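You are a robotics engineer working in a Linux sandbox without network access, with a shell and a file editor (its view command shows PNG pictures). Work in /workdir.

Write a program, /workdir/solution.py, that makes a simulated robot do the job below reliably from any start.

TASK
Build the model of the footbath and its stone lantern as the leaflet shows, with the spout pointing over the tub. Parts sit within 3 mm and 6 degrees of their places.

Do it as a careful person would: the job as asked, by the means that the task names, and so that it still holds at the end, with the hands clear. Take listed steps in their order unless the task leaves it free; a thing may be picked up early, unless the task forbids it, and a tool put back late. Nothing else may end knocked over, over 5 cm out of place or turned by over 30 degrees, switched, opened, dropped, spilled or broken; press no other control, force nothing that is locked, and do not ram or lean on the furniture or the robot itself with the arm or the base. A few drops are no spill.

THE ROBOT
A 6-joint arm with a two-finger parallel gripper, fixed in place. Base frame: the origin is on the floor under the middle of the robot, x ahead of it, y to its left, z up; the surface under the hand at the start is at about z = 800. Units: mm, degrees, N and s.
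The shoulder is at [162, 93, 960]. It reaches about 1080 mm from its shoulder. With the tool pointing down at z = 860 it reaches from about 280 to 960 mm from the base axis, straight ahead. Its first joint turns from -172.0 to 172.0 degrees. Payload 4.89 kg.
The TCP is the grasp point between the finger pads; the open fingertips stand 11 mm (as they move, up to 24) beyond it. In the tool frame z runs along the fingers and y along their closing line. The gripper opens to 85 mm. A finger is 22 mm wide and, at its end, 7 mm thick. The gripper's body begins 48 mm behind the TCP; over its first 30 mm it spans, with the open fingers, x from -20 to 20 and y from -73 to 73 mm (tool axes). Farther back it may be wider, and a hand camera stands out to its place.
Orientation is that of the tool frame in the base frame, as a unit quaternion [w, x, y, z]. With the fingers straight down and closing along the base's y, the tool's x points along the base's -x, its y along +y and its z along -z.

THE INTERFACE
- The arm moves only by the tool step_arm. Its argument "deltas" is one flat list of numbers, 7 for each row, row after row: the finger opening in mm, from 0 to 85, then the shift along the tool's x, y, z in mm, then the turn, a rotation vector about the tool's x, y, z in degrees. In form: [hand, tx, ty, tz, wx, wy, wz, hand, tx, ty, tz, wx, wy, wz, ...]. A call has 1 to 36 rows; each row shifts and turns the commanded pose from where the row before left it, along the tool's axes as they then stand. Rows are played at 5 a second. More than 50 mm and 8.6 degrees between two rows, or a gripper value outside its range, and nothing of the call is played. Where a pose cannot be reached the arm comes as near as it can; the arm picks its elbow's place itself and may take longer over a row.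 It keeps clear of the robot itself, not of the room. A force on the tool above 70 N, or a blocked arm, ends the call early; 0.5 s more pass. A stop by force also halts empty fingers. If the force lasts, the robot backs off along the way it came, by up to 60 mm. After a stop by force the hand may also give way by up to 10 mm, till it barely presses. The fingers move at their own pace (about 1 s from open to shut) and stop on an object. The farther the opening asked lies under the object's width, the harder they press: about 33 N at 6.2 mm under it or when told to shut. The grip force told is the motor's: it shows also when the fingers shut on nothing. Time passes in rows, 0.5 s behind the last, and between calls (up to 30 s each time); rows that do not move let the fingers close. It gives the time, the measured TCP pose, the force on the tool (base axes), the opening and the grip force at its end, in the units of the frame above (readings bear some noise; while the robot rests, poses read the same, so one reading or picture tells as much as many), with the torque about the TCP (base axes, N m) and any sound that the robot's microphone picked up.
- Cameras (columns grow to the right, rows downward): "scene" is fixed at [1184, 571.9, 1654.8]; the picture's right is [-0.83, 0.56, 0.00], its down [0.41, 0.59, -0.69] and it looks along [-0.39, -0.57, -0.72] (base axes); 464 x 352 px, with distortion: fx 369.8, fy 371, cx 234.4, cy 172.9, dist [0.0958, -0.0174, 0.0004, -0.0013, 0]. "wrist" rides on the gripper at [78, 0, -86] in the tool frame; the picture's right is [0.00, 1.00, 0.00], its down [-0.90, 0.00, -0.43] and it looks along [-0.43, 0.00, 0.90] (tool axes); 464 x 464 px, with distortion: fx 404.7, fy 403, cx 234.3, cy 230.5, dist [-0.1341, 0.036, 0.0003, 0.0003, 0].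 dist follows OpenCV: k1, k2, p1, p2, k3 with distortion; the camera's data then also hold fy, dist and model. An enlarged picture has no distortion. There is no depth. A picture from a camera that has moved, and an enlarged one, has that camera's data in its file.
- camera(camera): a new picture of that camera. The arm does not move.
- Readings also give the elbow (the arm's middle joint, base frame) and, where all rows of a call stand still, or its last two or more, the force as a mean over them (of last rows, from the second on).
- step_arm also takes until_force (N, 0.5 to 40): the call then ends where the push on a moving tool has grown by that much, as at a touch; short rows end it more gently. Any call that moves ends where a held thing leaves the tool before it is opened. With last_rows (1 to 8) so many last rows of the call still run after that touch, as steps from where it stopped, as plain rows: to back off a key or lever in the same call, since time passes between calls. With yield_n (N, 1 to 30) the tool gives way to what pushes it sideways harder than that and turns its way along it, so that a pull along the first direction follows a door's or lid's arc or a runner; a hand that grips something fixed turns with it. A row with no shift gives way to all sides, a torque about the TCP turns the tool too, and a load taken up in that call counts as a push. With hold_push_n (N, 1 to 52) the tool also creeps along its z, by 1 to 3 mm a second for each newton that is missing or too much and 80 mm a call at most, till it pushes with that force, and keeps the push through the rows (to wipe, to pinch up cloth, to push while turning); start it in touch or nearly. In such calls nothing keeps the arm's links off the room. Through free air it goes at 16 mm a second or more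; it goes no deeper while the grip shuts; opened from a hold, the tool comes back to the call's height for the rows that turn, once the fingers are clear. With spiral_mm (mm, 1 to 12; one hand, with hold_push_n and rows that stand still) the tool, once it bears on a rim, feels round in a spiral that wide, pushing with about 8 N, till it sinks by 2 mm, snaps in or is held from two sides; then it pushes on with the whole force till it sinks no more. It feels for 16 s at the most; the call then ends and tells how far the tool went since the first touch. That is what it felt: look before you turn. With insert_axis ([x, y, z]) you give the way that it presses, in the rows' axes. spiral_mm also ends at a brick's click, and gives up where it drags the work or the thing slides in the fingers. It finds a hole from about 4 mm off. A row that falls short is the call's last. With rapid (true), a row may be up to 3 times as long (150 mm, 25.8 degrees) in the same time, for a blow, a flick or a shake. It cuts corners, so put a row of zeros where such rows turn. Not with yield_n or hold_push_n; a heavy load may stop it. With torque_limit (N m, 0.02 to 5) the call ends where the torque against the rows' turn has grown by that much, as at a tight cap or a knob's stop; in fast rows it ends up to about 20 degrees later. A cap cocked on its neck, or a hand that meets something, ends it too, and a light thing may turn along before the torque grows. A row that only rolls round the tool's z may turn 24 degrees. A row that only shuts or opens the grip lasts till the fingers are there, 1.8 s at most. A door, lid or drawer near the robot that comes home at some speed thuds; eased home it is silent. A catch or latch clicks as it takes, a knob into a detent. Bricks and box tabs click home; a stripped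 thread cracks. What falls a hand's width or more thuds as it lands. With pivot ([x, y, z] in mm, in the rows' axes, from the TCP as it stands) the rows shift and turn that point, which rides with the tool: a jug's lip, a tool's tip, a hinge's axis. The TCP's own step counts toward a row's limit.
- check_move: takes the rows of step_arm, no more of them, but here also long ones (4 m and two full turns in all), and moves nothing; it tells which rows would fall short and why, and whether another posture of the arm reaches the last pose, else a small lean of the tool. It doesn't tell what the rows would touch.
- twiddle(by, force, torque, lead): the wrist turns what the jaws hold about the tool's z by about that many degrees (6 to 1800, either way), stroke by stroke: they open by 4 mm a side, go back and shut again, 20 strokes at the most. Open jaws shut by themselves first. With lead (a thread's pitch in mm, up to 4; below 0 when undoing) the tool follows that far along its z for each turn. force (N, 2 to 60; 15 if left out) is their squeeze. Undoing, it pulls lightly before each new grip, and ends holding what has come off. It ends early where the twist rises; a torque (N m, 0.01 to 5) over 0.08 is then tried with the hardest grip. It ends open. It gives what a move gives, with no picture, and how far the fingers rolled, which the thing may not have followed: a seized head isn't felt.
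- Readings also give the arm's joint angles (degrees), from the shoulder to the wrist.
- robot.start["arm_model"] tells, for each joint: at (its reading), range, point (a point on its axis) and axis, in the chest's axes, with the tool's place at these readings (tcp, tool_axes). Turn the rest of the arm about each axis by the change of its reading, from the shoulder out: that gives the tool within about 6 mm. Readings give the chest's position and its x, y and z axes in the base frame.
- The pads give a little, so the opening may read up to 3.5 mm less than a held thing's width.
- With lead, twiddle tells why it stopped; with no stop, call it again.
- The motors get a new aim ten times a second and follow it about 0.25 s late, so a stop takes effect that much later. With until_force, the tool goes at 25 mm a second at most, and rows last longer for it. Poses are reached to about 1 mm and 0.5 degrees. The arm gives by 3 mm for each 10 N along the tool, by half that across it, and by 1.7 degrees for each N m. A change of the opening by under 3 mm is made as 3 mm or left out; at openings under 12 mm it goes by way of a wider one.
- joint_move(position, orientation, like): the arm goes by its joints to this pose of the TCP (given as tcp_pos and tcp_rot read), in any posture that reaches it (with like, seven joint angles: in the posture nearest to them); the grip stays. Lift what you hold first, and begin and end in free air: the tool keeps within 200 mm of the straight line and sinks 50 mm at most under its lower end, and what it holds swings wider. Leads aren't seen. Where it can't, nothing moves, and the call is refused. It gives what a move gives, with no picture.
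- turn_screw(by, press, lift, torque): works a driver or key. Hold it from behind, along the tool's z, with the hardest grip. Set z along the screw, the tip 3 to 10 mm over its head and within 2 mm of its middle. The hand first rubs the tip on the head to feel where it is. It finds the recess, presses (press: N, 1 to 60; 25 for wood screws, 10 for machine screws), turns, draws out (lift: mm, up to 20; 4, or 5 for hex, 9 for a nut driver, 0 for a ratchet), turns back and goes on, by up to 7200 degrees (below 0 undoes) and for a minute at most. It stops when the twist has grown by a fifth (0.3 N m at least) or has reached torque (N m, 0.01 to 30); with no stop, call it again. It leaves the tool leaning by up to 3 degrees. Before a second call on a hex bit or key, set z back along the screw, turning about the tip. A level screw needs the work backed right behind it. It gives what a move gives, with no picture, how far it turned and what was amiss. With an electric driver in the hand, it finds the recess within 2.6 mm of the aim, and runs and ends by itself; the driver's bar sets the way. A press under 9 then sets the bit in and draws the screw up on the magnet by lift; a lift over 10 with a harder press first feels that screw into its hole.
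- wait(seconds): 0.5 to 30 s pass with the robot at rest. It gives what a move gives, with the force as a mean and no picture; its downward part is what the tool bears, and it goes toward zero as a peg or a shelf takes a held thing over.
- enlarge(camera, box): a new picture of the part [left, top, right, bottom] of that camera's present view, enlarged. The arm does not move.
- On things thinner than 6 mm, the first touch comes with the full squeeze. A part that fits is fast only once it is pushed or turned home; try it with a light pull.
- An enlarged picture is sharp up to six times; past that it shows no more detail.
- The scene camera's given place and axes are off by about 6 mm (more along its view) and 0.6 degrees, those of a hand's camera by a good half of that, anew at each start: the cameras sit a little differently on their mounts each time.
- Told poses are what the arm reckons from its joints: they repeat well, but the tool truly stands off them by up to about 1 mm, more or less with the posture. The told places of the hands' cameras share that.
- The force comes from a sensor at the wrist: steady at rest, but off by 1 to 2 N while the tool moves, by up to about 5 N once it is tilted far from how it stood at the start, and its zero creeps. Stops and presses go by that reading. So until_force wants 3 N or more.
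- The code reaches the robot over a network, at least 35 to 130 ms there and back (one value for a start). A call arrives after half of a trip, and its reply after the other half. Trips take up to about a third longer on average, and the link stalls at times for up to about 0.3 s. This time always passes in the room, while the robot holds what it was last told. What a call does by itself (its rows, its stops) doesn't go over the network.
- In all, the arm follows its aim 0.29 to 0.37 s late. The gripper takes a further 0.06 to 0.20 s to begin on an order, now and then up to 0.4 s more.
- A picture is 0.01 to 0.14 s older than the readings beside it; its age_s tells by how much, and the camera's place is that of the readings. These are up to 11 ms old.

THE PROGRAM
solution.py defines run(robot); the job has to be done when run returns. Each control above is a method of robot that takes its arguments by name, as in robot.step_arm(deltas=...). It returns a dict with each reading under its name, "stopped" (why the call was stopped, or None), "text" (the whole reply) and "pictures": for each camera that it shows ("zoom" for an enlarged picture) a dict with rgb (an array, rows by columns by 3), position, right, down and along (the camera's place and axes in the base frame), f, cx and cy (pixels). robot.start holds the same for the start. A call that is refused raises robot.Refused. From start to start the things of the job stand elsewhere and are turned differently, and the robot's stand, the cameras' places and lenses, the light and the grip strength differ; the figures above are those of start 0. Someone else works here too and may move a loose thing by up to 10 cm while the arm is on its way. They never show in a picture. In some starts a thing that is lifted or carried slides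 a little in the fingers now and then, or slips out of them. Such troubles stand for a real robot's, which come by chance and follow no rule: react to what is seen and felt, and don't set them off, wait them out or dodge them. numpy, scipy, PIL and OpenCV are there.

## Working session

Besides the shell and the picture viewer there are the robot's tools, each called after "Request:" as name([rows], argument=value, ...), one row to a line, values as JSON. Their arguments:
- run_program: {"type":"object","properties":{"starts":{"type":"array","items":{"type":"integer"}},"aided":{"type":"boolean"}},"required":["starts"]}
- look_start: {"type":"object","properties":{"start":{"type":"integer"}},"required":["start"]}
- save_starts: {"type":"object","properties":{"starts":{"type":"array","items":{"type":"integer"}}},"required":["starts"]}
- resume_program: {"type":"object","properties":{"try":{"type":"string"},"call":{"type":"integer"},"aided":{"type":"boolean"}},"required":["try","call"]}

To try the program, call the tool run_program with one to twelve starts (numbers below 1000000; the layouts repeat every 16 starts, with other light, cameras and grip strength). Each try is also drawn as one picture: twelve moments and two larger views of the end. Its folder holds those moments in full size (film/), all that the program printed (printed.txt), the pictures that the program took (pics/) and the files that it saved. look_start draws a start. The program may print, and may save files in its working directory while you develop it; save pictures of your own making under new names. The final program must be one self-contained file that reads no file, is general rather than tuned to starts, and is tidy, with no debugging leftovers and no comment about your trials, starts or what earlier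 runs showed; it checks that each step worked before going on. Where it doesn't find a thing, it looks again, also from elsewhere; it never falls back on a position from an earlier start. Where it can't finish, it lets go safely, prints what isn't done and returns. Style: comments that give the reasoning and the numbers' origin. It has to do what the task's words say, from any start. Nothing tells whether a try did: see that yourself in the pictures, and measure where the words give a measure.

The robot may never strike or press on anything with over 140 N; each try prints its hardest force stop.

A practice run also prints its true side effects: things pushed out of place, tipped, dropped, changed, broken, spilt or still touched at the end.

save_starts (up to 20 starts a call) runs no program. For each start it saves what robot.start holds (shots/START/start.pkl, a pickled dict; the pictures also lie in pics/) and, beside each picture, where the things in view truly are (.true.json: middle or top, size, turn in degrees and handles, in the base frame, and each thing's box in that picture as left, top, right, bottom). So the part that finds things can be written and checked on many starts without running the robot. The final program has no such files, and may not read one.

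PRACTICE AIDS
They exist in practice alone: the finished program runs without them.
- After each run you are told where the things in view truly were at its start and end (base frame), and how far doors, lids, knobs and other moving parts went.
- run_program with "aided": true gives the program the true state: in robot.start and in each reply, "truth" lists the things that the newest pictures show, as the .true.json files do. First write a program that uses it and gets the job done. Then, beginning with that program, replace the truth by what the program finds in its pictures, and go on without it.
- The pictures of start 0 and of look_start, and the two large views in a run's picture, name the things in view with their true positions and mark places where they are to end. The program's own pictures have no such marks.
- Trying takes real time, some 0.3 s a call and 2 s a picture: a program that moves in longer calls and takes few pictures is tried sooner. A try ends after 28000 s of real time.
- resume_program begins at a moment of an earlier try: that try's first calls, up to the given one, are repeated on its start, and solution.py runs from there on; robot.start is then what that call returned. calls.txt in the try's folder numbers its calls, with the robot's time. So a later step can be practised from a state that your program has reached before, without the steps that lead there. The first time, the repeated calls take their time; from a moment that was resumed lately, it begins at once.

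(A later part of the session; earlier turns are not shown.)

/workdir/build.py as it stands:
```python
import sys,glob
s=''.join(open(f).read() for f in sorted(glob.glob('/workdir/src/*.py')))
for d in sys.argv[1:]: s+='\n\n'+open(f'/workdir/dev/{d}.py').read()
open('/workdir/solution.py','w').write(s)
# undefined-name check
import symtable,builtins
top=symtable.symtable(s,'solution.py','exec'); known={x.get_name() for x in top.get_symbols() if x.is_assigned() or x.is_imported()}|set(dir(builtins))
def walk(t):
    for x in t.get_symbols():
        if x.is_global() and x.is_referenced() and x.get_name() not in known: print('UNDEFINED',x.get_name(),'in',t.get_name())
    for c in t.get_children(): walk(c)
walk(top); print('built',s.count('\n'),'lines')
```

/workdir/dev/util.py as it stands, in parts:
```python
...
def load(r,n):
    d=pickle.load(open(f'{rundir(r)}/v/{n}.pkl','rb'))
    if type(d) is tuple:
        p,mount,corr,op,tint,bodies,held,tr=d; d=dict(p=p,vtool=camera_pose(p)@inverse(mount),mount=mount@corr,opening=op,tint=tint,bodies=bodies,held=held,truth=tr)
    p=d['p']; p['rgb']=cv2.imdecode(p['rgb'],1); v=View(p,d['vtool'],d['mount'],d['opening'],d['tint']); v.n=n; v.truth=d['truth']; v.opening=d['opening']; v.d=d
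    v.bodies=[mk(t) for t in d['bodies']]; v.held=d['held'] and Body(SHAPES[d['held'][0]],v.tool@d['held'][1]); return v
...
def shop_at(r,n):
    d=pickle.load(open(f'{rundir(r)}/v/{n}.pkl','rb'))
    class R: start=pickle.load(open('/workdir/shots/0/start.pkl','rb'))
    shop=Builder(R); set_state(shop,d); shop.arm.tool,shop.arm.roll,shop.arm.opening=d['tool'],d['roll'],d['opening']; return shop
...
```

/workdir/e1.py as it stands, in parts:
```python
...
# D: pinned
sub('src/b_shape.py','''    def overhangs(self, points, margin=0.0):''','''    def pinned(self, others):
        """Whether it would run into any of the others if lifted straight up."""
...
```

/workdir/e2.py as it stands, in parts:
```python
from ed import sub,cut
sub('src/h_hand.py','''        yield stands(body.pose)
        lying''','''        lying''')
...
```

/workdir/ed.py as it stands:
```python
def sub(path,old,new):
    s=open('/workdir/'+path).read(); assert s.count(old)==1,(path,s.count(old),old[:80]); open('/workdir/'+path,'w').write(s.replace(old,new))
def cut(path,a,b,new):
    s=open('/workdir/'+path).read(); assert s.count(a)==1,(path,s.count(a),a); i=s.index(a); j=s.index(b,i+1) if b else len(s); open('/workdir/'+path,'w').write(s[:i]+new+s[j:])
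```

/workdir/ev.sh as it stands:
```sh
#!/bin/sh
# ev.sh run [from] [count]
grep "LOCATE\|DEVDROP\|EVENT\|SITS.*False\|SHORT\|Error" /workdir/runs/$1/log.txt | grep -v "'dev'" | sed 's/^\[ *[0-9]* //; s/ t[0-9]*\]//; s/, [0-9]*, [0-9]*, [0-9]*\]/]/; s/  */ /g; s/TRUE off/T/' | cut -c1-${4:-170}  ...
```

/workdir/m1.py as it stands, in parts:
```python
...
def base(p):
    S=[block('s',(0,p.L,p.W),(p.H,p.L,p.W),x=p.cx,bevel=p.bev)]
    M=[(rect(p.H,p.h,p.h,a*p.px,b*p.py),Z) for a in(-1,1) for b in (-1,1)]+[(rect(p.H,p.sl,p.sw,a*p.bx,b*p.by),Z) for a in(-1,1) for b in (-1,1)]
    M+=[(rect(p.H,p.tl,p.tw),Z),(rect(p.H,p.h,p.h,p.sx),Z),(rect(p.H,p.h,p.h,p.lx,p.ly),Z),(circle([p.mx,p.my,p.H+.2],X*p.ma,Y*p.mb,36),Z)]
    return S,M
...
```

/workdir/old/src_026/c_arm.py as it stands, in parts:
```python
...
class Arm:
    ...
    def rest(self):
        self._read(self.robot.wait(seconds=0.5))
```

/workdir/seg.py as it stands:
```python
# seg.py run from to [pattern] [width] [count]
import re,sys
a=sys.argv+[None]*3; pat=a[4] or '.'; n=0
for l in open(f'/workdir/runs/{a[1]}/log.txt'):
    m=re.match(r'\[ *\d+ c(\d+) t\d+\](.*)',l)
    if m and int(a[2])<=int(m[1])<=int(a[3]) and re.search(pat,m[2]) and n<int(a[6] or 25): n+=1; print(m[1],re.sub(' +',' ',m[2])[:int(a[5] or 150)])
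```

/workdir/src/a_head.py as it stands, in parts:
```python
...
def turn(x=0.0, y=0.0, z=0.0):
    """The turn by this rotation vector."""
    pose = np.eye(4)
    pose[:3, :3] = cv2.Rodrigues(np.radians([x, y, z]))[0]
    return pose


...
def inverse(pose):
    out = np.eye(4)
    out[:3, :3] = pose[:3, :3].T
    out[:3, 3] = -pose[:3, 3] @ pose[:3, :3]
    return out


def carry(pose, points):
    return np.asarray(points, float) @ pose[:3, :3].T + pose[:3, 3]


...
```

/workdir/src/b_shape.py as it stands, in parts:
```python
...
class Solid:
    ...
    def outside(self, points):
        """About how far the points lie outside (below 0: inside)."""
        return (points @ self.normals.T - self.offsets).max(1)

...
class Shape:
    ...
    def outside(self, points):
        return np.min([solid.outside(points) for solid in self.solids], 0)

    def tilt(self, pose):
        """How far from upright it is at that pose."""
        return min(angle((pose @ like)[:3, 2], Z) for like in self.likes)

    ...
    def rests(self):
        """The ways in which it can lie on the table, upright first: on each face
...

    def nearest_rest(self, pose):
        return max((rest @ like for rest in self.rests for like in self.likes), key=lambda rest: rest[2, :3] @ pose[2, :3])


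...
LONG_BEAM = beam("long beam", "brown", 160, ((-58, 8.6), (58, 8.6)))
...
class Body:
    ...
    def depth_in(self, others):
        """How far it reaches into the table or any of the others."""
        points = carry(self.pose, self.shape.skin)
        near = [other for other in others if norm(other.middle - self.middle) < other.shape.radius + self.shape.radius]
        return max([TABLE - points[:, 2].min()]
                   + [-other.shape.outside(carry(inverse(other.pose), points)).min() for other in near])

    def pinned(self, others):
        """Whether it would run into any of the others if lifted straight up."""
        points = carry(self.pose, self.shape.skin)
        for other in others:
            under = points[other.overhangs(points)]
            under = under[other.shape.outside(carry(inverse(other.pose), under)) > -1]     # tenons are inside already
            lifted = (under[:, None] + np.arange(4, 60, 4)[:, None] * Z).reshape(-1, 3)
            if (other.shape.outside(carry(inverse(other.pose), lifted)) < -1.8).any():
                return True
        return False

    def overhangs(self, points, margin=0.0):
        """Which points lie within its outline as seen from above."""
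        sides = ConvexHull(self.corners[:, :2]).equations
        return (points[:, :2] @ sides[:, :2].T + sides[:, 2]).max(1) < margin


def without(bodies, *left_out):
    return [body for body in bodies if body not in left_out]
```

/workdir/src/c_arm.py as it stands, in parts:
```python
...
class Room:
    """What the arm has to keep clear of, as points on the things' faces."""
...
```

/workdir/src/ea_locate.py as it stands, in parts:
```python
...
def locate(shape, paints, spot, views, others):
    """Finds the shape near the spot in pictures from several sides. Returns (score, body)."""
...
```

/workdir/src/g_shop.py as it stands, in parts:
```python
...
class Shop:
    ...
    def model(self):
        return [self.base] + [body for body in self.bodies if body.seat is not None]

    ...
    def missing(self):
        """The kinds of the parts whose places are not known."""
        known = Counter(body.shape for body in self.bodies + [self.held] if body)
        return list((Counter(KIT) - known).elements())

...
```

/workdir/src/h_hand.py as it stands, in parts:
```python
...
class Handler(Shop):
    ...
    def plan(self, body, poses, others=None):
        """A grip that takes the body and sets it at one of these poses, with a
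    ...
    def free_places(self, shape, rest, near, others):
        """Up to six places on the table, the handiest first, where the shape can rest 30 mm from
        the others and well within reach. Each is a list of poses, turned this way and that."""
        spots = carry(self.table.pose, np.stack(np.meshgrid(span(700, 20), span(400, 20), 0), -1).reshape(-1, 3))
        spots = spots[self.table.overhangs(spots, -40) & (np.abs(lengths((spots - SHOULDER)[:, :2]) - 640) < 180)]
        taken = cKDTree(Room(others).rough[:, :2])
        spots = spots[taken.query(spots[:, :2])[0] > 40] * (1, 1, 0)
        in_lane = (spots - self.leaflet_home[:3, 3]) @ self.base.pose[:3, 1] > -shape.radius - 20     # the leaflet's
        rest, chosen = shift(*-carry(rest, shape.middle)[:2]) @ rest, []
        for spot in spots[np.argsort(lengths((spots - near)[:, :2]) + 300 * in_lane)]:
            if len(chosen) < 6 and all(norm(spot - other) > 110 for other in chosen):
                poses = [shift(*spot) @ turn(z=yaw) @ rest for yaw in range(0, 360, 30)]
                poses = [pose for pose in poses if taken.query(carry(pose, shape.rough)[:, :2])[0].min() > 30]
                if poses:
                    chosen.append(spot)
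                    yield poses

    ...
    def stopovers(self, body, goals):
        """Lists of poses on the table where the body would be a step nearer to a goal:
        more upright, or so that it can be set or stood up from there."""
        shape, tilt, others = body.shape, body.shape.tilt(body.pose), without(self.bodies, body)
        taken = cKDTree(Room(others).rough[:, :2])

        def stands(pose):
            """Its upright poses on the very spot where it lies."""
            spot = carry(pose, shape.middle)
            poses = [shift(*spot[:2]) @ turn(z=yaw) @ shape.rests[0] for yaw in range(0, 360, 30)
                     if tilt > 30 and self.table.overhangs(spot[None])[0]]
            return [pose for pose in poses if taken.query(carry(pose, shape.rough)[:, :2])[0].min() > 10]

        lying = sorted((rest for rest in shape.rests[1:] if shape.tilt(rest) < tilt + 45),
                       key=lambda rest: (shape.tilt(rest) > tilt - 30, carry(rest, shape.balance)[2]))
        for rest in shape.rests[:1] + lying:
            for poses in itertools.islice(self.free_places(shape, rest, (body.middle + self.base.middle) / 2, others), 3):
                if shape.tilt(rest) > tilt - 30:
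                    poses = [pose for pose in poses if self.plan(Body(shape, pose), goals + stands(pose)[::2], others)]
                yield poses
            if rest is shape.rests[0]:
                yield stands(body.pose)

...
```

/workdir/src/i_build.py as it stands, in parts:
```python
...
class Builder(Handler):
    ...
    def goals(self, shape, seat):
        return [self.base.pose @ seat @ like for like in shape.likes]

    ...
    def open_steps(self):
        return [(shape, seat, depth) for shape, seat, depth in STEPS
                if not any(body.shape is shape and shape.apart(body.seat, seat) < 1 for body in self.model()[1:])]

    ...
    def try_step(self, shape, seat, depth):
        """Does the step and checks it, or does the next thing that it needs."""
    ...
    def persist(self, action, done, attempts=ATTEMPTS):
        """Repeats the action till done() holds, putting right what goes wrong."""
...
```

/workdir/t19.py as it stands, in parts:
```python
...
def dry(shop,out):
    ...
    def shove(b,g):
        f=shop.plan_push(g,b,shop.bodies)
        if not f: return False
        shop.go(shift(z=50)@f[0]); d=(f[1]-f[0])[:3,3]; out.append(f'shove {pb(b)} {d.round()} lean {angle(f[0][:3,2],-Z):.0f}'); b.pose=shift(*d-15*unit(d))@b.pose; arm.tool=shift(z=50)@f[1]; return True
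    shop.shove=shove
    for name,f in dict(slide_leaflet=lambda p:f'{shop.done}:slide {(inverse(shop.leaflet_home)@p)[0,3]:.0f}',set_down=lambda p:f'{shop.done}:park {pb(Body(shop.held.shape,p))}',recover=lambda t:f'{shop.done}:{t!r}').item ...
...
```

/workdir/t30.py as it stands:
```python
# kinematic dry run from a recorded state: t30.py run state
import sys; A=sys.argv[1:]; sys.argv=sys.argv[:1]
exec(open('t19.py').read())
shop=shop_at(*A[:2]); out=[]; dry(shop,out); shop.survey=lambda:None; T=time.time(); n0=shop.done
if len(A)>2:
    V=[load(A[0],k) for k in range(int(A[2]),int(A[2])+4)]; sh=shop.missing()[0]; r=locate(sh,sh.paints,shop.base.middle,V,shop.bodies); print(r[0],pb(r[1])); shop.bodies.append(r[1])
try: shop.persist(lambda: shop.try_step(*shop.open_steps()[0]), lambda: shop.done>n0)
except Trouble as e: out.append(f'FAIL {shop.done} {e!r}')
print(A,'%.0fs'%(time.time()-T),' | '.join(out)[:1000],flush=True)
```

```bash
cd /workdir && export OMP_NUM_THREADS=1 OPENBLAS_NUM_THREADS=1; python3 - <<'E'
from ed import sub
sub('t30.py','try: shop.persist','''if len(A)>2:
    V=[load(A[0],k) for k in range(int(A[2]),int(A[2])+4)]; sh=shop.missing()[0]; r=locate(sh,sh.paints,shop.base.middle,V,shop.bodies); print(r[0],pb(r[1])); shop.bodies.append(r[1])
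try: shop.persist''')
E
python3 seg.py 033_start142 300 430 'STEP|LOCATE|EVENT|took' 170 14; (timeout 560 python3 t30.py 033_start142 185 182 > o2.txt 2>&1 & timeout 560 python3 t19.py 13 5 0 > o1.txt 2>&1; wait); cat o1.txt o2.txt
```

```text
300  LOCATE long beam [ 717. -298. 818.] [127, 128, 129, 130] 0.42 long beam [ 770.4 -354.3 814.9] yaw -84.7 tilt 10 TRUE off [-151.4 280.3 47.1] tilt 30 (mine 10) 3.2s
308  LOCATE long beam [ 770. -354. 815.] [131, 132, 133, 134] 0.30 long beam [ 772.4 -353.6 816.5] yaw -82.9 tilt 77 TRUE off [-153.4 279.6 45.5] tilt 30 (mine 77) 3.5s
318  LOCATE long beam [ 774. -377. 818.] [136, 137, 138, 139] 0.57 long beam [ 773.9 -351.8 812.6] yaw 98.8 tilt 9 TRUE off [-154.9 277.8 49.4] tilt 30 (mine 9) 3.2s
326  LOCATE long beam [ 774. -352. 813.] [140, 141, 142, 143] 0.26 long beam [ 767.8 -351.9 814.4] yaw 93.3 tilt 91 TRUE off [-148.8 277.9 47.6] tilt 30 (mine 91) 3.3s
334  LOCATE long beam [ 754. -315. 818.] [144, 145, 146, 147] 0.16 long beam [ 768.4 -361.1 813. ] yaw 95.3 tilt 93 TRUE off [-149.4 287.1 49. ] tilt 30 (mine 93) 4.3s
342  LOCATE long beam [ 602. -118. 818.] [148, 149, 150, 151] 0.93 long beam [618.9 -74.2 861.7] yaw 73.4 tilt 30 TRUE off [0.1 0.2 0.3] tilt 30 (mine 30) 4.0s
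346  EVENT shove True long beam [618.9 -74.2 861.7] yaw 73.4 tilt 30
346  STEP 10 long beam
357  LOCATE long beam [605. -63. 818.] [153, 154, 155, 156] 0.11 long beam [622.5 -67.6 842.1] yaw 55.8 tilt 89 TRUE off [ -2.5 -13.4 17.9] tilt 28 (mine 89) 4.0s
367  LOCATE long beam [630. -41. 834.] [158, 159, 160, 161] 0.37 long beam [618.8 -79.3 858.2] yaw 69.9 tilt 92 TRUE off [ 1.2 -1.7 1.8] tilt 28 (mine 92) 5.3s
375  LOCATE long beam [ 769. -282. 818.] [162, 163, 164, 165] 0.55 long beam [ 771.8 -353. 818.6] yaw 93.4 tilt 3 TRUE off [-151.8 272. 41.4] tilt 28 (mine 3) 3.3s
383  LOCATE long beam [ 772. -353. 819.] [166, 167, 168, 169] 0.39 long beam [ 773.3 -355. 823.9] yaw 95.4 tilt 96 TRUE off [-153.3 274. 36.1] tilt 28 (mine 96) 4.4s
391  LOCATE long beam [ 774. -368. 818.] [170, 171, 172, 173] 0.52 long beam [ 772.8 -360.4 820.4] yaw -83.1 tilt 85 TRUE off [-152.8 279.4 39.6] tilt 28 (mine 85) 3.7s
399  LOCATE long beam [ 773. -360. 820.] [174, 175, 176, 177] 0.59 long beam [ 772. -355.1 814.3] yaw 95.0 tilt 9 TRUE off [-152. 274.1 45.7] tilt 28 (mine 9) 3.5s
13 38s long beam lean 38
5 37s 
0 75s 1:slide 333 | 1:park roof [ 590.8 -481.7  826.2] yaw 180.0 tilt 0 | shove long beam [923.  218.  805.5] yaw 99.0 tilt 0 [-73. -18.   0.] lean 20 | 20:slide 0
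0.5653947815093243 long beam [620.3 -80.9 860.9] yaw -110.5 tilt 103
['033_start142', '185', '182'] 52s FAIL 10 Lost('the hand cannot get at the long beam')
```

```bash
cd /workdir && export OMP_NUM_THREADS=1 OPENBLAS_NUM_THREADS=1; cat > t31.py <<'E'
import sys; sys.argv=sys.argv[:1]
exec(open('t19.py').read())
shop=shop_at('033_start142',151); out=[]; dry(shop,out)
V=[load('033_start142',k) for k in range(148,152)]; r=locate(LONG_BEAM,LONG_BEAM.paints,np.array([602,-118,818.]),V,shop.bodies); b=r[1]; print(r[0],pb(b)); shop.bodies.append(b)
print(carry(inverse(shop.base.pose)@b.pose,[(-80,0,5),(80,0,5)]))
built=shop.model()[1:]; goals=shop.goals(*shop.open_steps()[0][:2])
for k in range(len(built),-1,-1):
    o=without(shop.bodies,*built[k:]); print(k,b.pinned(without(o,b)),bool(shop.plan(b,[b.pose],o)),bool(shop.plan(b,goals,o)),end=' ; ')
print()
for m in built: print(m.shape.name,m.pinned(without(shop.bodies,m)),bool(shop.plan(m,[m.pose])),end=' ; ')
T=time.time(); n0=shop.done
try: shop.persist(lambda: shop.try_step(*shop.open_steps()[0]), lambda: shop.done>n0)
except Trouble as e: out.append(f'FAIL {shop.done} {e!r}')
print('\n%.0fs'%(time.time()-T),' | '.join(out)[:1000],flush=True)
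E
timeout 560 python3 t31.py
```

```text
0.9297919858287935 long beam [618.9 -74.2 861.7] yaw 73.4 tilt 150
[[-79.53  26.52  23.59]
 [ 55.21 -13.5  100.04]]
10 True False False ; 9 True False False ; 8 False True True ; 7 False True True ; 6 False True True ; 5 False True True ; 4 False True True ; 3 False True True ; 2 False True True ; 1 False True True ; 0 False True True ; 
tub True False ; spout True False ; bench False False ; bench False False ; post True False ; post True False ; post True False ; post True False ; short beam True False ; short beam True False ; 
45s FAIL 10 Lost('the hand cannot get at the long beam')
```

```bash
cd /workdir && export OMP_NUM_THREADS=1 OPENBLAS_NUM_THREADS=1; python3 - <<'E'
from ed import sub,cut
cut('src/b_shape.py','            under = points[other.overhangs(points)]','        return False\n\n    def overhangs','''            lifted = points[other.overhangs(points), None] + rises * Z
            depths = -other.shape.outside(carry(inverse(other.pose), lifted.reshape(-1, 3))).reshape(-1, len(rises))
            if (depths[depths[:, 0] < 1] > 1.8).any():      # what is inside from the start belongs to a joint
                return True
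''')
sub('src/b_shape.py','''        points = carry(self.pose, self.shape.skin)
        for other in others:''','''        points, rises = carry(self.pose, self.shape.skin), np.arange(3, 60, 4)[:, None]
        for other in others:''')
E
(timeout 560 python3 t31.py > o1.txt 2>&1 & timeout 560 python3 t19.py 1 2 3 4 6 > o2.txt 2>&1; wait); cat o1.txt o2.txt
```

```text
0.9297919858287935 long beam [618.9 -74.2 861.7] yaw 73.4 tilt 150
[[-79.53  26.52  23.59]
 [ 55.21 -13.5  100.04]]
10 True False False ; 9 True False False ; 8 False True True ; 7 False True True ; 6 False True True ; 5 False True True ; 4 False True True ; 3 False True True ; 2 False True True ; 1 False True True ; 0 False True True ; 
tub True False ; spout True False ; bench False False ; bench False False ; post True False ; post True False ; post True False ; post True False ; short beam False True ; short beam True False ; 
146s 9:park short beam [ 616.5 -210.4  805.5] yaw 0.0 tilt 0 | shove long beam [618.9 -74.2 861.7] yaw 73.4 tilt 150 [ -6. -45.   0.] lean 20 | shove long beam [ 615.  -103.9  861.7] yaw 73.4 tilt 150 [ -8. -44.   0.] lean 20 | shove long beam [ 609.4 -133.4  861.7] yaw 73.4 tilt 150 [11. 44.  0.] lean 0 | shove long beam [ 616.5 -104.2  861.7] yaw 73.4 tilt 150 [ -8. -44.   0.] lean 20 | shove long beam [ 611.  -133.7  861.7] yaw 73.4 tilt 150 [-31. -33.   0.] lean 0 | shove long beam [ 590.3 -155.4  861.7] yaw 73.4 tilt 150 [13. 43.  0.] lean 0 | shove long beam [ 598.7 -126.6  861.7] yaw 73.4 tilt 150 [-10. -44.   0.] lean 0 | shove long beam [ 591.9 -155.8  861.7] yaw 73.4 tilt 150 [13. 43.  0.] lean 0 | shove long beam [ 600.3 -127.1  861.7] yaw 73.4 tilt 150 [10. 44.  0.] lean 0 | shove long beam [607.2 -97.9 861.7] yaw 73.4 tilt 150 [ -8. -44.   0.] lean 20 | shove long beam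 [ 601.9 -127.4  861.7] yaw 73.4 tilt 150 [10. 44.  0.] lean 0 | shove long beam [608.7 -98.2 861.7] yaw 73.4 t
1 34s 
2 60s 1:slide -271 | 20:slide 0
3 157s 13:slide -179 | 16:slide 301 | 16:slide 301 | steam vent lean 30 | 17:slide 421 | stone pillar lean 30 | 20:slide 0 | 20:slide 0
4 53s 1:slide 154 | 1:park roof [ 460.9 -402.9  826.2] yaw 180.0 tilt 0 | spout lean 45 | long beam lean 30 | 20:slide 0
6 73s 13:park gable [ 779.4 -273.3  825.5] yaw 180.0 tilt 0 | 14:slide -149 | 19:slide -29 | stone hat lean 37 | 20:slide 0
```

```bash
cd /workdir && export OMP_NUM_THREADS=1 OPENBLAS_NUM_THREADS=1; python3 - <<'E'
from ed import sub,cut
sub('src/b_shape.py','''    def nearest_rest(self, pose):
        return max((rest @ like for rest in self.rests for like in self.likes), key=lambda rest: rest[2, :3] @ pose[2, :3])''','''    def nearest_rest(self, pose, rests=None):
        """Of its rests, or of these, the one that takes the least tipping from that pose."""
        return max((rest @ like for rest in rests or self.rests for like in self.likes),
                   key=lambda rest: rest[2, :3] @ pose[2, :3])''')
sub('src/h_hand.py','''        taken = cKDTree(Room(others).rough[:, :2])

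        def stands''','''        upright, *lying = (shape.nearest_rest(body.pose, [rest]) for rest in shape.rests)
        lying = sorted((rest for rest in lying if shape.tilt(rest) < tilt + 45),
                       key=lambda rest: (shape.tilt(rest) > tilt - 30, carry(rest, shape.balance)[2]))
        taken = cKDTree(Room(others).rough[:, :2])

        def stands''')
sub('src/h_hand.py','turn(z=yaw) @ shape.rests[0] for yaw','turn(z=yaw) @ upright for yaw')
cut('src/h_hand.py','        lying = sorted((rest for rest in shape.rests[1:]','            for poses in itertools.islice','        for rest in [upright] + lying:\n')
sub('src/h_hand.py','if rest is shape.rests[0]:','if rest is upright:')
E
python3 build.py; for s in 99 102 109; do grep -h "EVENT\|plan.*lean \[[0-9]*, [3-9][0-9]" runs/03[024]_start$s/log.txt | cut -d']' -f2- | cut -c1-60 | tr '\n' '|'; echo; done
(timeout 560 python3 t31.py > o1.txt 2>&1; timeout 400 python3 t19.py 7 8 9 >> o1.txt 2>&1) & timeout 560 python3 t19.py 10 11 12 14 15 > o2.txt 2>&1; wait; tail -4 o1.txt; cat o2.txt
```

```text
built 2209 lines
 EVENT slide -179.0| EVENT slide 300.0| EVENT slide 300.0| plan steam vent [ 645.8 -728.9  819. ] yaw 60.6 tilt 0 w 46| plan steam vent [ 645.7 -728.2  819. ] yaw 60.6 tilt 0 w 46| EVENT slide 421.0| plan stone pillar [ 818.1 -691.4  822.8] yaw 52.1 tilt 0 w | plan stone pillar [ 818.7 -691.5  822.8] yaw 51.5 tilt 0 w | EVENT slide 0.0| EVENT slide 0.0|
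 EVENT park gable [ 780.3 -275.   825.5] yaw 180.0 tilt 0| EVENT slide -149.0| EVENT slide -30.0| plan stone hat [ 841.9 -588.7  813.5] yaw 73.5 tilt 0 w 36.| EVENT Trouble('no grip on it is clear')| EVENT slide 180.0| EVENT park stone hat [ 740.3 -335.   813.5] yaw 90.0 tilt 0| EVENT slide 0.0| EVENT slide 0.0|
 plan long beam [804.5 336.9 805.5] yaw 90.1 tilt 0 w 16.0 a| plan long beam [804.6 335.4 805.6] yaw 90.0 tilt 0 w 16.0 a| EVENT Trouble('it is no longer where it was')| EVENT Trouble('there is no clear way')| EVENT Trouble('there is no clear way')| EVENT Trouble('there is no clear way')| EVENT Trouble('there is no clear way')| EVENT Trouble('there is no clear way')| EVENT Trouble('there is no clear way')| EVENT Trouble('there is no clear way')| EVENT Trouble('there is no clear way')| EVENT Trouble('there is no clear way')| EVENT Trouble('there is no clear way')| EVENT Trouble('there is no clear way')| EVENT Trouble('there is no clear way')| EVENT Trouble('there is no clear way')| EVENT Trouble('there is no clear way')| EVENT Trouble('there is no clear way')| EVENT Trouble('there is no clear way')| EVENT Trouble('there is no clear way')| EVENT Trouble('there is no clear way')|
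8s 9:park short beam [ 616.5 -210.4  805.5] yaw 0.0 tilt 0 | 9:park long beam [756.7 -50.6 805.5] yaw -90.0 tilt 180
7 87s 3:slide 279 | 3:park roof [ 463.  -451.1  826.2] yaw 0.0 tilt 0 | 20:slide 0
8 86s 16:slide 392 | 20:slide 0
9 154s 3:slide -350 | 3:park stone hat [ 625.1 -471.   813.5] yaw 30.0 tilt 0 | 16:park steam vent [ 665.8 -311.2  819. ] yaw 30.0 tilt 0 | 17:slide 68 | 20:slide 0
10 85s 17:slide 239 | stone pillar lean 38 | 20:slide 0
11 89s 17:slide 242 | stone pillar lean 30 | 20:slide 0
12 30s 
14 32s 
15 44s shove roof [ 291.  -998.   826.2] yaw -2.0 tilt 0 [-30. 132.   0.] lean 50
```

```bash
cd /workdir; cp -r src old/src_037; du -sh runs; df -h . | tail -1; python3 build.py log drop
```

```text
5.8G	runs
/dev/vda        252G  7.2G   74G   9% /
built 2316 lines
```

Request:
run_program(starts=[160,161,162,165,167,172,173,174], aided=true)

```text
start 160: the program ran to its end; ended at 2155 s after 1142 calls; force stops 0; side effects: fb hat on the floor; picture: runs/037_start160/film.png
truly, at the start (base frame, mm): model tub middle [869.0, -268.0, 808.0], turned 50.0 degrees; model bench middle [870.0, -145.0, 813.0], turned -154.0 degrees; model bench middle [666.0, -259.0, 813.0], turned 42.0 degrees; model post middle [760.0, -496.0, 855.0], turned 88.0 degrees; model post middle [762.0, -446.0, 855.0], turned 88.0 degrees; model post middle [764.0, -396.0, 855.0], turned 88.0 degrees; model post middle [766.0, -346.0, 855.0], turned 88.0 degrees; bamboo spout middle [921.0, -497.0, 820.0], turned -50.0 degrees; short beam middle [904.0, -41.0, 805.0], turned -152.0 degrees; white gable middle [806.0, -472.0, 833.0], turned 88.0 degrees; short beam middle [875.0, 38.0, 805.0], turned -167.0 degrees; white gable middle [810.0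, -372.0, 833.0], turned 88.0 degrees; long beam middle [923.0, 217.0, 805.0], turned 99.0 degrees; long beam middle [824.0, 174.0, 805.0], turned 66.0 degrees; long beam middle [811.0, 330.0, 805.0], turned -133.0 degrees; model roof middle [597.0, 268.0, 827.0], turned -99.0 degrees
truly, at the end (base frame, mm): model bench middle [759.0, -112.0, 825.0], turned 90.0 degrees; model post middle [767.0, -170.0, 855.0], turned 0.0 degrees; model post middle [767.0, -54.0, 855.0], turned 90.0 degrees; model post middle [683.0, -171.0, 855.0], turned 90.0 degrees; bamboo spout middle [725.0, -153.0, 828.0], turned 90.0 degrees; short beam middle [725.0, -170.0, 885.0], turned -180.0 degrees; long beam middle [683.0, -113.0, 896.0], turned 90.0 degrees; model roof middle [724.0, -113.0, 920.0], turned -90.0 degrees; steam vent middle [724.0, -112.0, 956.0], turned -90.0 degrees; stone pillar middle [768.0, 0.0, 831.0], turned -180.0 degrees; stone light box middle [768.0, 0.0, 859.0], turned -180.0 degrees; stone hat middle [991.0, -565.0, 13.0], turned -36.0 degrees; model base middle [725.0, -90.0, 809.0], turned 90.0 degrees; leaflet middle [484.0, -99.0, 933.0], turned 90.0 degrees
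Stopped, as it was not found. Not set: stone hat
1:c75 shove False spout [ 919.3 -496.7  820. ] yaw -51.1 tilt 0 | 1:c75 slide 332.0 | 1:c82 park roof [ 610.7 -482.6  826.2] yaw 0.0 tilt 0 | 1:c128 park spout [ 771.2 -263.   807. ] yaw 60.0 tilt 90 | 1:c142 park spout [ 751.2 -262.9  820. ] yaw 150.0 tilt 0 | 14:c429 shove True long beam [923.5 215.9 805.5] yaw 99.3 tilt 0 | 16:c548 park steam vent [ 651.2 -262.7  813.5] yaw -90.0 tilt 69 | 16:c562 park steam vent [ 811.2 -263.1  813.5] yaw -0.0 tilt 69 | 19:c1119 slide 0.0 | 19:c1130 slide 0.

start 161: the program ran to its end; ended at 1915 s after 1025 calls; force stops 0; side effects: none; picture: runs/037_start161/film.png
truly, at the start (base frame, mm): model tub middle [819.0, 0.0, 808.0], turned 40.0 degrees; model bench middle [783.0, 181.0, 813.0], turned -119.0 degrees; model bench middle [562.0, -424.0, 813.0], turned 63.0 degrees; model post middle [746.0, -427.0, 855.0], turned 84.0 degrees; model post middle [752.0, -378.0, 855.0], turned 84.0 degrees; model post middle [757.0, -328.0, 855.0], turned 84.0 degrees; model post middle [763.0, -278.0, 855.0], turned 84.0 degrees; bamboo spout middle [816.0, -174.0, 820.0], turned -159.0 degrees; short beam middle [680.0, 171.0, 805.0], turned 20.0 degrees; white gable middle [794.0, -407.0, 833.0], turned 84.0 degrees; short beam middle [877.0, 155.0, 805.0], turned 102.0 degrees; white gable middle [805.0, -308.0, 833.0], turned 84.0 degrees; long beam middle [883.0, 340.0, 805.0], turned 94.0 degrees; long beam middle [840.0, 399.0, 805.0], turned 91.0 degrees; long beam middle [713.0, 498.0, 805.0], turned 27.0 degrees; model roof middle [610.0, 332.0, 827.0], turned 92.0 degrees
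truly, at the end (base frame, mm): model bench middle [709.0, -12.0, 825.0], turned 91.0 degrees; model post middle [717.0, -70.0, 855.0], turned 90.0 degrees; model post middle [717.0, 46.0, 855.0], turned -90.0 degrees; model post middle [633.0, -70.0, 855.0], turned 91.0 degrees; model roof middle [675.0, -13.0, 920.0], turned 90.0 degrees; steam vent middle [675.0, -14.0, 956.0], turned -89.0 degrees; stone pillar middle [719.0, 100.0, 831.0], turned 179.0 degrees; stone light box middle [719.0, 100.0, 859.0], turned -91.0 degrees; stone hat middle [702.0, -231.0, 813.0], turned -30.0 degrees; model base middle [675.0, 10.0, 809.0], turned 90.0 degrees; leaflet middle [443.0, 5.0, 933.0], turned 92.0 degrees
Stopped, as the fingers met something on their way down. Not set: stone hat
1:c101 park spout [800.9  89.2 820. ] yaw 180.0 tilt 0 | 7:c257 Trouble('it is no longer where it was') | 12:c391 Trouble('it is no longer where it was') | 13:c423 Trouble('it is no longer where it was') | 13:c442 park gable [ 682.2 -291.2  806. ] yaw 30.0 tilt 90 | 13:c456 park gable [ 682.9 -291.7  825.5] yaw 150.0 tilt 0 | 14:c485 shove True long beam [884.6 339.1 805.5] yaw 93.7 tilt 0 | 15:c541 Dropped('it left the fingers') | 17:c638 Dropped('it left the fingers') | 17:c650 shove False sto

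start 162: the program ran to its end; ended at 1148 s after 644 calls; force stops 0; side effects: none; picture: runs/037_start162/film.png
truly, at the start (base frame, mm): model tub middle [821.0, -160.0, 808.0], turned 77.0 degrees; model bench middle [675.0, -212.0, 813.0], turned 28.0 degrees; model bench middle [772.0, -80.0, 813.0], turned -7.0 degrees; model post middle [670.0, -460.0, 855.0], turned 90.0 degrees; model post middle [670.0, -410.0, 855.0], turned 90.0 degrees; model post middle [671.0, -360.0, 855.0], turned 90.0 degrees; model post middle [670.0, -310.0, 855.0], turned 90.0 degrees; bamboo spout middle [726.0, -532.0, 820.0], turned 155.0 degrees; short beam middle [763.0, 425.0, 805.0], turned 141.0 degrees; white gable middle [715.0, -435.0, 833.0], turned 90.0 degrees; short beam middle [750.0, 192.0, 805.0], turned 91.0 degrees; white gable middle [715.0, -335.0, 833.0], turned 90.0 degrees; long beam middle [826.0, 221.0, 805.0], turned 96.0 degrees; long beam middle [818.0, 45.0, 805.0], turned 74.0 degrees; long beam middle [639.0, 415.0, 805.0], turned -82.0 degrees; model roof middle [635.0, 204.0, 827.0], turned 88.0 degrees
truly, at the end (base frame, mm): model bench middle [660.0, -62.0, 825.0], turned 90.0 degrees; model post middle [668.0, -120.0, 855.0], turned 90.0 degrees; model post middle [668.0, -4.0, 855.0], turned 90.0 degrees; model post middle [584.0, -120.0, 855.0], turned 90.0 degrees; model roof middle [626.0, -62.0, 920.0], turned 90.0 degrees; steam vent middle [626.0, -61.0, 956.0], turned 91.0 degrees; stone pillar middle [669.0, 51.0, 831.0], turned 90.0 degrees; stone hat middle [669.0, 51.0, 879.0], turned 91.0 degrees; model base middle [626.0, -40.0, 809.0], turned 90.0 degrees; leaflet middle [383.0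, -43.0, 933.0], turned 91.0 degrees
The footbath and its lantern are built.
1:c103 slide -271.0 | 18:c550 park light box [ 707.2 -205.9  812. ] yaw -161.6 tilt 90 | 20:c632 slide 0.0

start 165: the program ran to its end; ended at 1813 s after 1008 calls; force stops 0; side effects: none; picture: runs/037_start165/film.png
truly, at the start (base frame, mm): model tub middle [758.0, -20.0, 808.0], turned -136.0 degrees; model bench middle [708.0, -416.0, 813.0], turned 36.0 degrees; model bench middle [355.0, -422.0, 813.0], turned 59.0 degrees; model post middle [770.0, -191.0, 855.0], turned -135.0 degrees; model post middle [735.0, -226.0, 855.0], turned -135.0 degrees; model post middle [700.0, -261.0, 855.0], turned -135.0 degrees; model post middle [664.0, -297.0, 855.0], turned -135.0 degrees; bamboo spout middle [468.0, -347.0, 820.0], turned -104.0 degrees; short beam middle [244.0, -583.0, 805.0], turned -130.0 degrees; white gable middle [721.0, -176.0, 833.0], turned -135.0 degrees; short beam middle [386.0, -689.0, 805.0], turned 160.0 degrees; white gable middle [650.0, -247.0, 833.0], turned -135.0 degrees; long beam middle [198.0, -515.0, 805.0], turned 38.0 degrees; long beam middle [98.0, -690.0, 805.0], turned -132.0 degrees; long beam middle [165.0, -754.0, 805.0], turned -134.0 degrees; model roof middle [284.0, -884.0, 827.0], turned -24.0 degrees
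truly, at the end (base frame, mm): model tub middle [521.0, -503.0, 820.0], turned -135.0 degrees; model bench middle [496.0, -480.0, 825.0], turned 45.0 degrees; model bench middle [545.0, -528.0, 825.0], turned 45.0 degrees; model post middle [532.0, -434.0, 855.0], turned -135.0 degrees; model post middle [450.0, -516.0, 855.0], turned -135.0 degrees; model post middle [591.0, -493.0, 855.0], turned -135.0 degrees; model post middle [510.0, -575.0, 855.0], turned -135.0 degrees; bamboo spout middle [549.0, -476.0, 828.0], turned -135.0 degrees; short beam middle [480.0, -545.0, 885.0], turned -45.0 degrees; white gable middle [562.0, -463.0, 906.0], turned -45.0 degrees; short beam middle [562.0, -463.0, 885.0], turned -45.0 degrees; white gable middle [480.0, -545.0, 906.0], turned 135.0 degrees; long beam middle [550.0, -533.0, 896.0], turned 45.0 degrees; long beam middle [521.0, -504.0, 927.0], turned -135.0 degrees; long beam middle [491.0, -474.0, 896.0], turned -135.0 degrees; model roof middle [398.0, -394.0, 828.0], turned 39.0 degrees
Stopped, as it was not found. Not set: roof, steam vent, stone pillar, light box, stone hat
1:c110 park spout [ 445.5 -412.8  807. ] yaw -90.0 tilt 90 | 1:c124 park spout [ 431.4 -426.9  820. ] yaw 0.0 tilt 0

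start 167: the program ran to its end; ended at 1919 s after 1002 calls; force stops 0; side effects: none; picture: runs/037_start167/film.png
truly, at the start (base frame, mm): model tub middle [744.0, -272.0, 808.0], turned -88.0 degrees; model bench middle [860.0, -560.0, 813.0], turned -170.0 degrees; model bench middle [866.0, -267.0, 813.0], turned 19.0 degrees; model post middle [753.0, -503.0, 855.0], turned 86.0 degrees; model post middle [757.0, -453.0, 855.0], turned 86.0 degrees; model post middle [761.0, -403.0, 855.0], turned 86.0 degrees; model post middle [764.0, -353.0, 855.0], turned 86.0 degrees; bamboo spout middle [680.0, -498.0, 820.0], turned 21.0 degrees; short beam middle [779.0, 131.0, 805.0], turned -30.0 degrees; white gable middle [800.0, -481.0, 833.0], turned 86.0 degrees; short beam middle [834.0, 47.0, 805.0], turned 168.0 degrees; white gable middle [807.0, -381.0, 833.0], turned 86.0 degrees; long beam middle [783.0, 354.0, 805.0], turned 71.0 degrees; long beam middle [855.0, 296.0, 805.0], turned -87.0 degrees; long beam middle [639.0, 382.0, 805.0], turned 158.0 degrees; model roof middle [631.0, 200.0, 827.0], turned 90.0 degrees
truly, at the end (base frame, mm): model tub middle [675.0, -112.0, 820.0], turned -90.0 degrees; model bench middle [709.0, -112.0, 825.0], turned 90.0 degrees; model bench middle [641.0, -112.0, 825.0], turned 90.0 degrees; model post middle [718.0, -170.0, 855.0], turned 90.0 degrees; model post middle [717.0, -54.0, 855.0], turned 90.0 degrees; model post middle [634.0, -170.0, 855.0], turned 90.0 degrees; model post middle [634.0, -54.0, 855.0], turned 90.0 degrees; bamboo spout middle [675.0, -152.0, 828.0], turned 90.0 degrees; short beam middle [676.0, -54.0, 885.0], turned 180.0 degrees; white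 gable middle [676.0, -170.0, 906.0], turned 180.0 degrees; short beam middle [676.0, -170.0, 885.0], turned 180.0 degrees; white gable middle [676.0, -54.0, 906.0], turned 0.0 degrees; long beam middle [718.0, -112.0, 896.0], turned 90.0 degrees; long beam middle [634.0, -111.0, 896.0], turned -90.0 degrees; long beam middle [676.0, -112.0, 927.0], turned 90.0 degrees; model roof middle [436.0, -377.0, 827.0], turned 151.0 degrees
Stopped, as it was not found. Not set: roof, steam vent, stone pillar, light box, stone hat
3:c151 shove False bench [ 858.8 -561.9  812.5] yaw 10.3 tilt 0 | 3:c151 slide 279.0 | 3:c158 park roof [ 460.6 -452.2  826.2] yaw 0.0 tilt 0 | 8:c289 Trouble('it is no longer where it was') | 15:c990 slide 0.0

start 172: the program ran to its end; ended at 850 s after 476 calls; force stops 0; side effects: none; picture: runs/037_start172/film.png
truly, at the start (base frame, mm): model tub middle [793.0, -236.0, 808.0], turned 56.0 degrees; model bench middle [871.0, -191.0, 813.0], turned -93.0 degrees; model bench middle [853.0, -71.0, 813.0], turned 19.0 degrees; model post middle [730.0, -479.0, 855.0], turned 87.0 degrees; model post middle [732.0, -429.0, 855.0], turned 87.0 degrees; model post middle [735.0, -380.0, 855.0], turned 87.0 degrees; model post middle [738.0, -330.0, 855.0], turned 87.0 degrees; bamboo spout middle [760.0, -597.0, 820.0], turned -28.0 degrees; short beam middle [844.0, 15.0, 805.0], turned -8.0 degrees; white gable middle [776.0, -457.0, 833.0], turned 87.0 degrees; short beam middle [671.0, 157.0, 805.0], turned 25.0 degrees; white gable middle [782.0, -357.0, 833.0], turned 87.0 degrees; long beam middle [853.0, 296.0, 805.0], turned -86.0 degrees; long beam middle [701.0, 287.0, 805.0], turned 83.0 degrees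; long beam middle [789.0, 317.0, 805.0], turned 84.0 degrees; model roof middle [552.0, 334.0, 827.0], turned 116.0 degrees
truly, at the end (base frame, mm): model bench middle [710.0, -64.0, 825.0], turned -90.0 degrees; model post middle [718.0, -122.0, 855.0], turned 90.0 degrees; model post middle [718.0, -6.0, 855.0], turned 90.0 degrees; model post middle [634.0, -122.0, 855.0], turned 90.0 degrees; bamboo spout middle [676.0, -104.0, 828.0], turned 90.0 degrees; model roof middle [676.0, -65.0, 920.0], turned 90.0 degrees; steam vent middle [655.0, -153.0, 835.0], turned -77.0 degrees; stone pillar middle [885.0, -261.0, 823.0], turned -157.0 degrees; stone light box middle [620.0, -248.0, 813.0], turned 136.0 degrees; stone hat middle [514.0, -406.0, 813.0], turned 129.0 degrees; model base middle [676.0, -42.0, 809.0], turned 90.0 degrees; leaflet middle [438.0, -32.0, 933.0], turned 93.0 degrees
Stopped, as the hand cannot get at the steam vent. Not set: steam vent, stone pillar, light box, stone hat
16:c475 shove False steam vent [ 655.2 -153.1  835.3] yaw -76.9 tilt | 16:c475 unbuild False steam vent [ 655.2 -153.1  835.3] yaw -76.9 ti

start 173: the program ran to its end; ended at 1450 s after 775 calls; force stops 0; side effects: none; picture: runs/037_start173/film.png
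truly, at the start (base frame, mm): model tub middle [909.0, 115.0, 808.0], turned 86.0 degrees; model bench middle [897.0, -185.0, 813.0], turned -2.0 degrees; model bench middle [620.0, -41.0, 813.0], turned 106.0 degrees; model post middle [744.0, -435.0, 855.0], turned 92.0 degrees; model post middle [742.0, -385.0, 855.0], turned 92.0 degrees; model post middle [740.0, -335.0, 855.0], turned 92.0 degrees; model post middle [738.0, -285.0, 855.0], turned 92.0 degrees; bamboo spout middle [723.0, -524.0, 820.0], turned 120.0 degrees; short beam middle [816.0, 148.0, 805.0], turned 87.0 degrees; white gable middle [788.0, -408.0, 833.0], turned 92.0 degrees; short beam middle [870.0, -40.0, 805.0], turned -88.0 degrees; white gable middle [784.0, -308.0, 833.0], turned 92.0 degrees; long beam middle [772.0, 379.0, 805.0], turned 90.0 degrees; long beam middle [881.0, 360.0, 805.0], turned 55.0 degrees; long beam middle [805.0, 335.0, 805.0], turned 90.0 degrees; model roof middle [625.0, 343.0, 827.0], turned 100.0 degrees
truly, at the end (base frame, mm): model tub middle [725.0, -61.0, 820.0], turned 90.0 degrees; model bench middle [759.0, -61.0, 825.0], turned 90.0 degrees; model bench middle [691.0, -61.0, 825.0], turned 90.0 degrees; model post middle [767.0, -120.0, 855.0], turned 90.0 degrees; model post middle [767.0, -4.0, 855.0], turned 90.0 degrees; model post middle [683.0, -4.0, 855.0], turned 90.0 degrees; short beam middle [724.0, -4.0, 885.0], turned -180.0 degrees; white gable middle [725.0, -4.0, 906.0], turned -179.0 degrees; long beam middle [683.0, -62.0, 896.0], turned 90.0 degrees; model roof middle [725.0, -61.0, 920.0], turned 90.0 degrees; steam vent middle [725.0, -61.0, 956.0], turned 90.0 degrees; stone pillar middle [768.0, 50.0, 831.0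], turned -180.0 degrees; stone light box middle [768.0, 50.0, 859.0], turned 0.0 degrees; stone hat middle [768.0, 50.0, 879.0], turned 90.0 degrees; model base middle [725.0, -40.0, 809.0], turned 90.0 degrees; leaflet middle [490.0, -70.0, 933.0], turned 90.0 degrees
The footbath and its lantern are built.
2:c135 Trouble('it is no longer where it was') | 16:c603 slide -152.0 | 16:c621 park steam vent [862.3  78.6 813.5] yaw 0.0 tilt 69 | 16:c635 park steam vent [862.2  18.6 819. ] yaw 0.0 tilt 0 | 20:c763 slide 0.0

start 174: the program ran to its end; ended at 1931 s after 1027 calls; force stops 0; side effects: none; picture: runs/037_start174/film.png
truly, at the start (base frame, mm): model tub middle [779.0, -80.0, 808.0], turned 51.0 degrees; model bench middle [772.0, -213.0, 813.0], turned 121.0 degrees; model bench middle [599.0, -257.0, 813.0], turned 40.0 degrees; model post middle [732.0, -447.0, 855.0], turned 95.0 degrees; model post middle [727.0, -397.0, 855.0], turned 95.0 degrees; model post middle [722.0, -347.0, 855.0], turned 95.0 degrees; model post middle [718.0, -297.0, 855.0], turned 95.0 degrees; bamboo spout middle [669.0, -230.0, 820.0], turned 103.0 degrees; short beam middle [686.0, 154.0, 805.0], turned -88.0 degrees; white gable middle [774.0, -418.0, 833.0], turned 95.0 degrees; short beam middle [786.0, 127.0, 805.0], turned 89.0 degrees; white gable middle [765.0, -318.0, 833.0], turned 95.0 degrees; long beam middle [795.0, 324.0, 805.0], turned -98.0 degrees; long beam middle [738.0, 341.0, 805.0], turned 91.0 degrees; long beam middle [690.0, 365.0, 805.0], turned 88.0 degrees; model roof middle [562.0, 357.0, 827.0], turned -119.0 degrees
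truly, at the end (base frame, mm): model tub middle [626.0, -62.0, 820.0], turned 90.0 degrees; model bench middle [660.0, -62.0, 825.0], turned 90.0 degrees; model post middle [668.0, -119.0, 855.0], turned 90.0 degrees; model post middle [668.0, -4.0, 855.0], turned 90.0 degrees; model post middle [584.0, -4.0, 855.0], turned -90.0 degrees; bamboo spout middle [626.0, -101.0, 828.0], turned 90.0 degrees; short beam middle [626.0, -120.0, 885.0], turned 180.0 degrees; short beam middle [626.0, -4.0, 885.0], turned 0.0 degrees; white gable middle [626.0, -4.0, 906.0], turned 0.0 degrees; long beam middle [668.0, -62.0, 896.0], turned -90.0 degrees; long beam middle [584.0, -62.0, 896.0], turned 90.0 degrees; long beam middle [626.0, -62.0, 927.0], turned 90.0 degrees; model roof middle [626.0, -62.0, 920.0], turned -90.0 degrees; steam vent middle [626.0, -62.0, 956.0], turned 90.0 degrees; stone pillar middle [670.0, 51.0, 831.0], turned 0.0 degrees; stone light box middle [670.0, 51.0, 859.0], turned -90.0 degrees
The footbath and its lantern are built.
0:c65 Dropped('it left the fingers') | 0:c79 Trouble('it is no longer where it was') | 2:c167 park bench [757.3 -71.4 807.9] yaw 60.0 tilt 90 | 3:c203 Trouble('no grip on it is clear') | 3:c211 park bench [757.3 -51.4 807.9] yaw 60.0 tilt 90 | 3:c225 park bench [757.8 -51.2 812.5] yaw 180.0 tilt 0 | 4:c285 park post [757.2 -91.4 807. ] yaw 150.0 tilt 90 | 8:c430 shove False short beam [616.3  -0.9 831.9] yaw 120.6 tilt 8 | 8:c430 slide 303.0 | 8:c437 park roof [797.3 -51.5 826.2] yaw 90.0 tilt 0
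```

```bash
cd /workdir; ./ev.sh 037_start160 1 200 | grep -A2 "DEVDROP stone hat"; echo; ./ev.sh 037_start161 1 200 | grep -A6 "DEVDROP stone hat"; echo; ./ev.sh 037_start165 1 200 | grep -A4 "DEVDROP roof"; echo; ./ev.sh 037_start167 1 200 | grep -A4 "DEVDROP roof"; echo;  ./ev.sh 037_start172 1 200 | tail -4
```

```text
c702 DEVDROP stone hat [-230.14 -161.67 171.12]
c714 LOCATE stone hat [ 781. -136. 818.] [270] 0.21 stone hat [ 772.2 -120.1 811.3] yaw -75.9 tilt 139 4.0s
c724 LOCATE stone hat [ 878. -467. 802.] [275] 0.03 stone hat [ 856.8 -494.5 1000.3] yaw -147.5 tilt 105 2.8s


c455 DEVDROP roof [ 2.27 -19.26 250.12]
c467 LOCATE roof [ 378. -374. 802.] [182] 0.47 roof [ 397.4 -393.4 827.6] yaw 39.2 tilt 139 T [ 0.6 -0.6 0.4] tilt 138 (mine 139) 5.9s
c475 LOCATE roof [ 397. -393. 828.] [186] 0.47 roof [ 397.6 -393.6 827.6] yaw 39.0 tilt 139 T [ 0.4 -0.4 0.4] tilt 138 (mine 139) 5.1s
c483 LOCATE roof [ 575. -498. 818.] [190] 0.38 roof [ 409.3 -410.9 836.9] yaw -140.7 tilt 179 T [-11.3 16.9 -8.9] tilt 138 (mine 179) 12.5s
c491 LOCATE roof [ 467. -520. 818.] [194] 0.32 roof [ 402.2 -395.4 833.1] yaw -137.7 tilt 161 T [-4.2 1.4 -5.1] tilt 138 (mine 161) 9.9s

c474 DEVDROP roof [-56.35 36.52 249.47]
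c486 LOCATE roof [ 450. -244. 802.] [193] 0.35 roof [ 467.5 -236.6 826.2] yaw 170.9 tilt 180 3.7s
c494 LOCATE roof [652. -65. 818.] [197] 0.28 roof [ 663.9 -101. 837.7] yaw -91.2 tilt 0 8.1s
c502 LOCATE roof [ 654. -105. 818.] [201] 0.37 roof [ 477.3 -211.2 845.3] yaw -14.4 tilt 141 8.2s
c510 LOCATE roof [ 703. -153. 818.] [205] 0.23 roof [ 682.7 -125.7 826.2] yaw 92.3 tilt 0 5.1s

c467 LOCATE steam vent [ 656. -148. 818.] [189] 0.54 steam vent [ 654.9 -157.5 825.7] yaw -82.7 tilt 18 6.3s
c475 LOCATE steam vent [ 655. -158. 826.] [193] 0.93 steam vent [ 655.2 -153.1 835.3] yaw -76.9 tilt 156 7.5s
c475 EVENT shove False steam vent [ 655.2 -153.1 835.3] yaw -76.9 tilt 156
c475 EVENT unbuild False steam vent [ 655.2 -153.1 835.3] yaw -76.9 tilt 156
```

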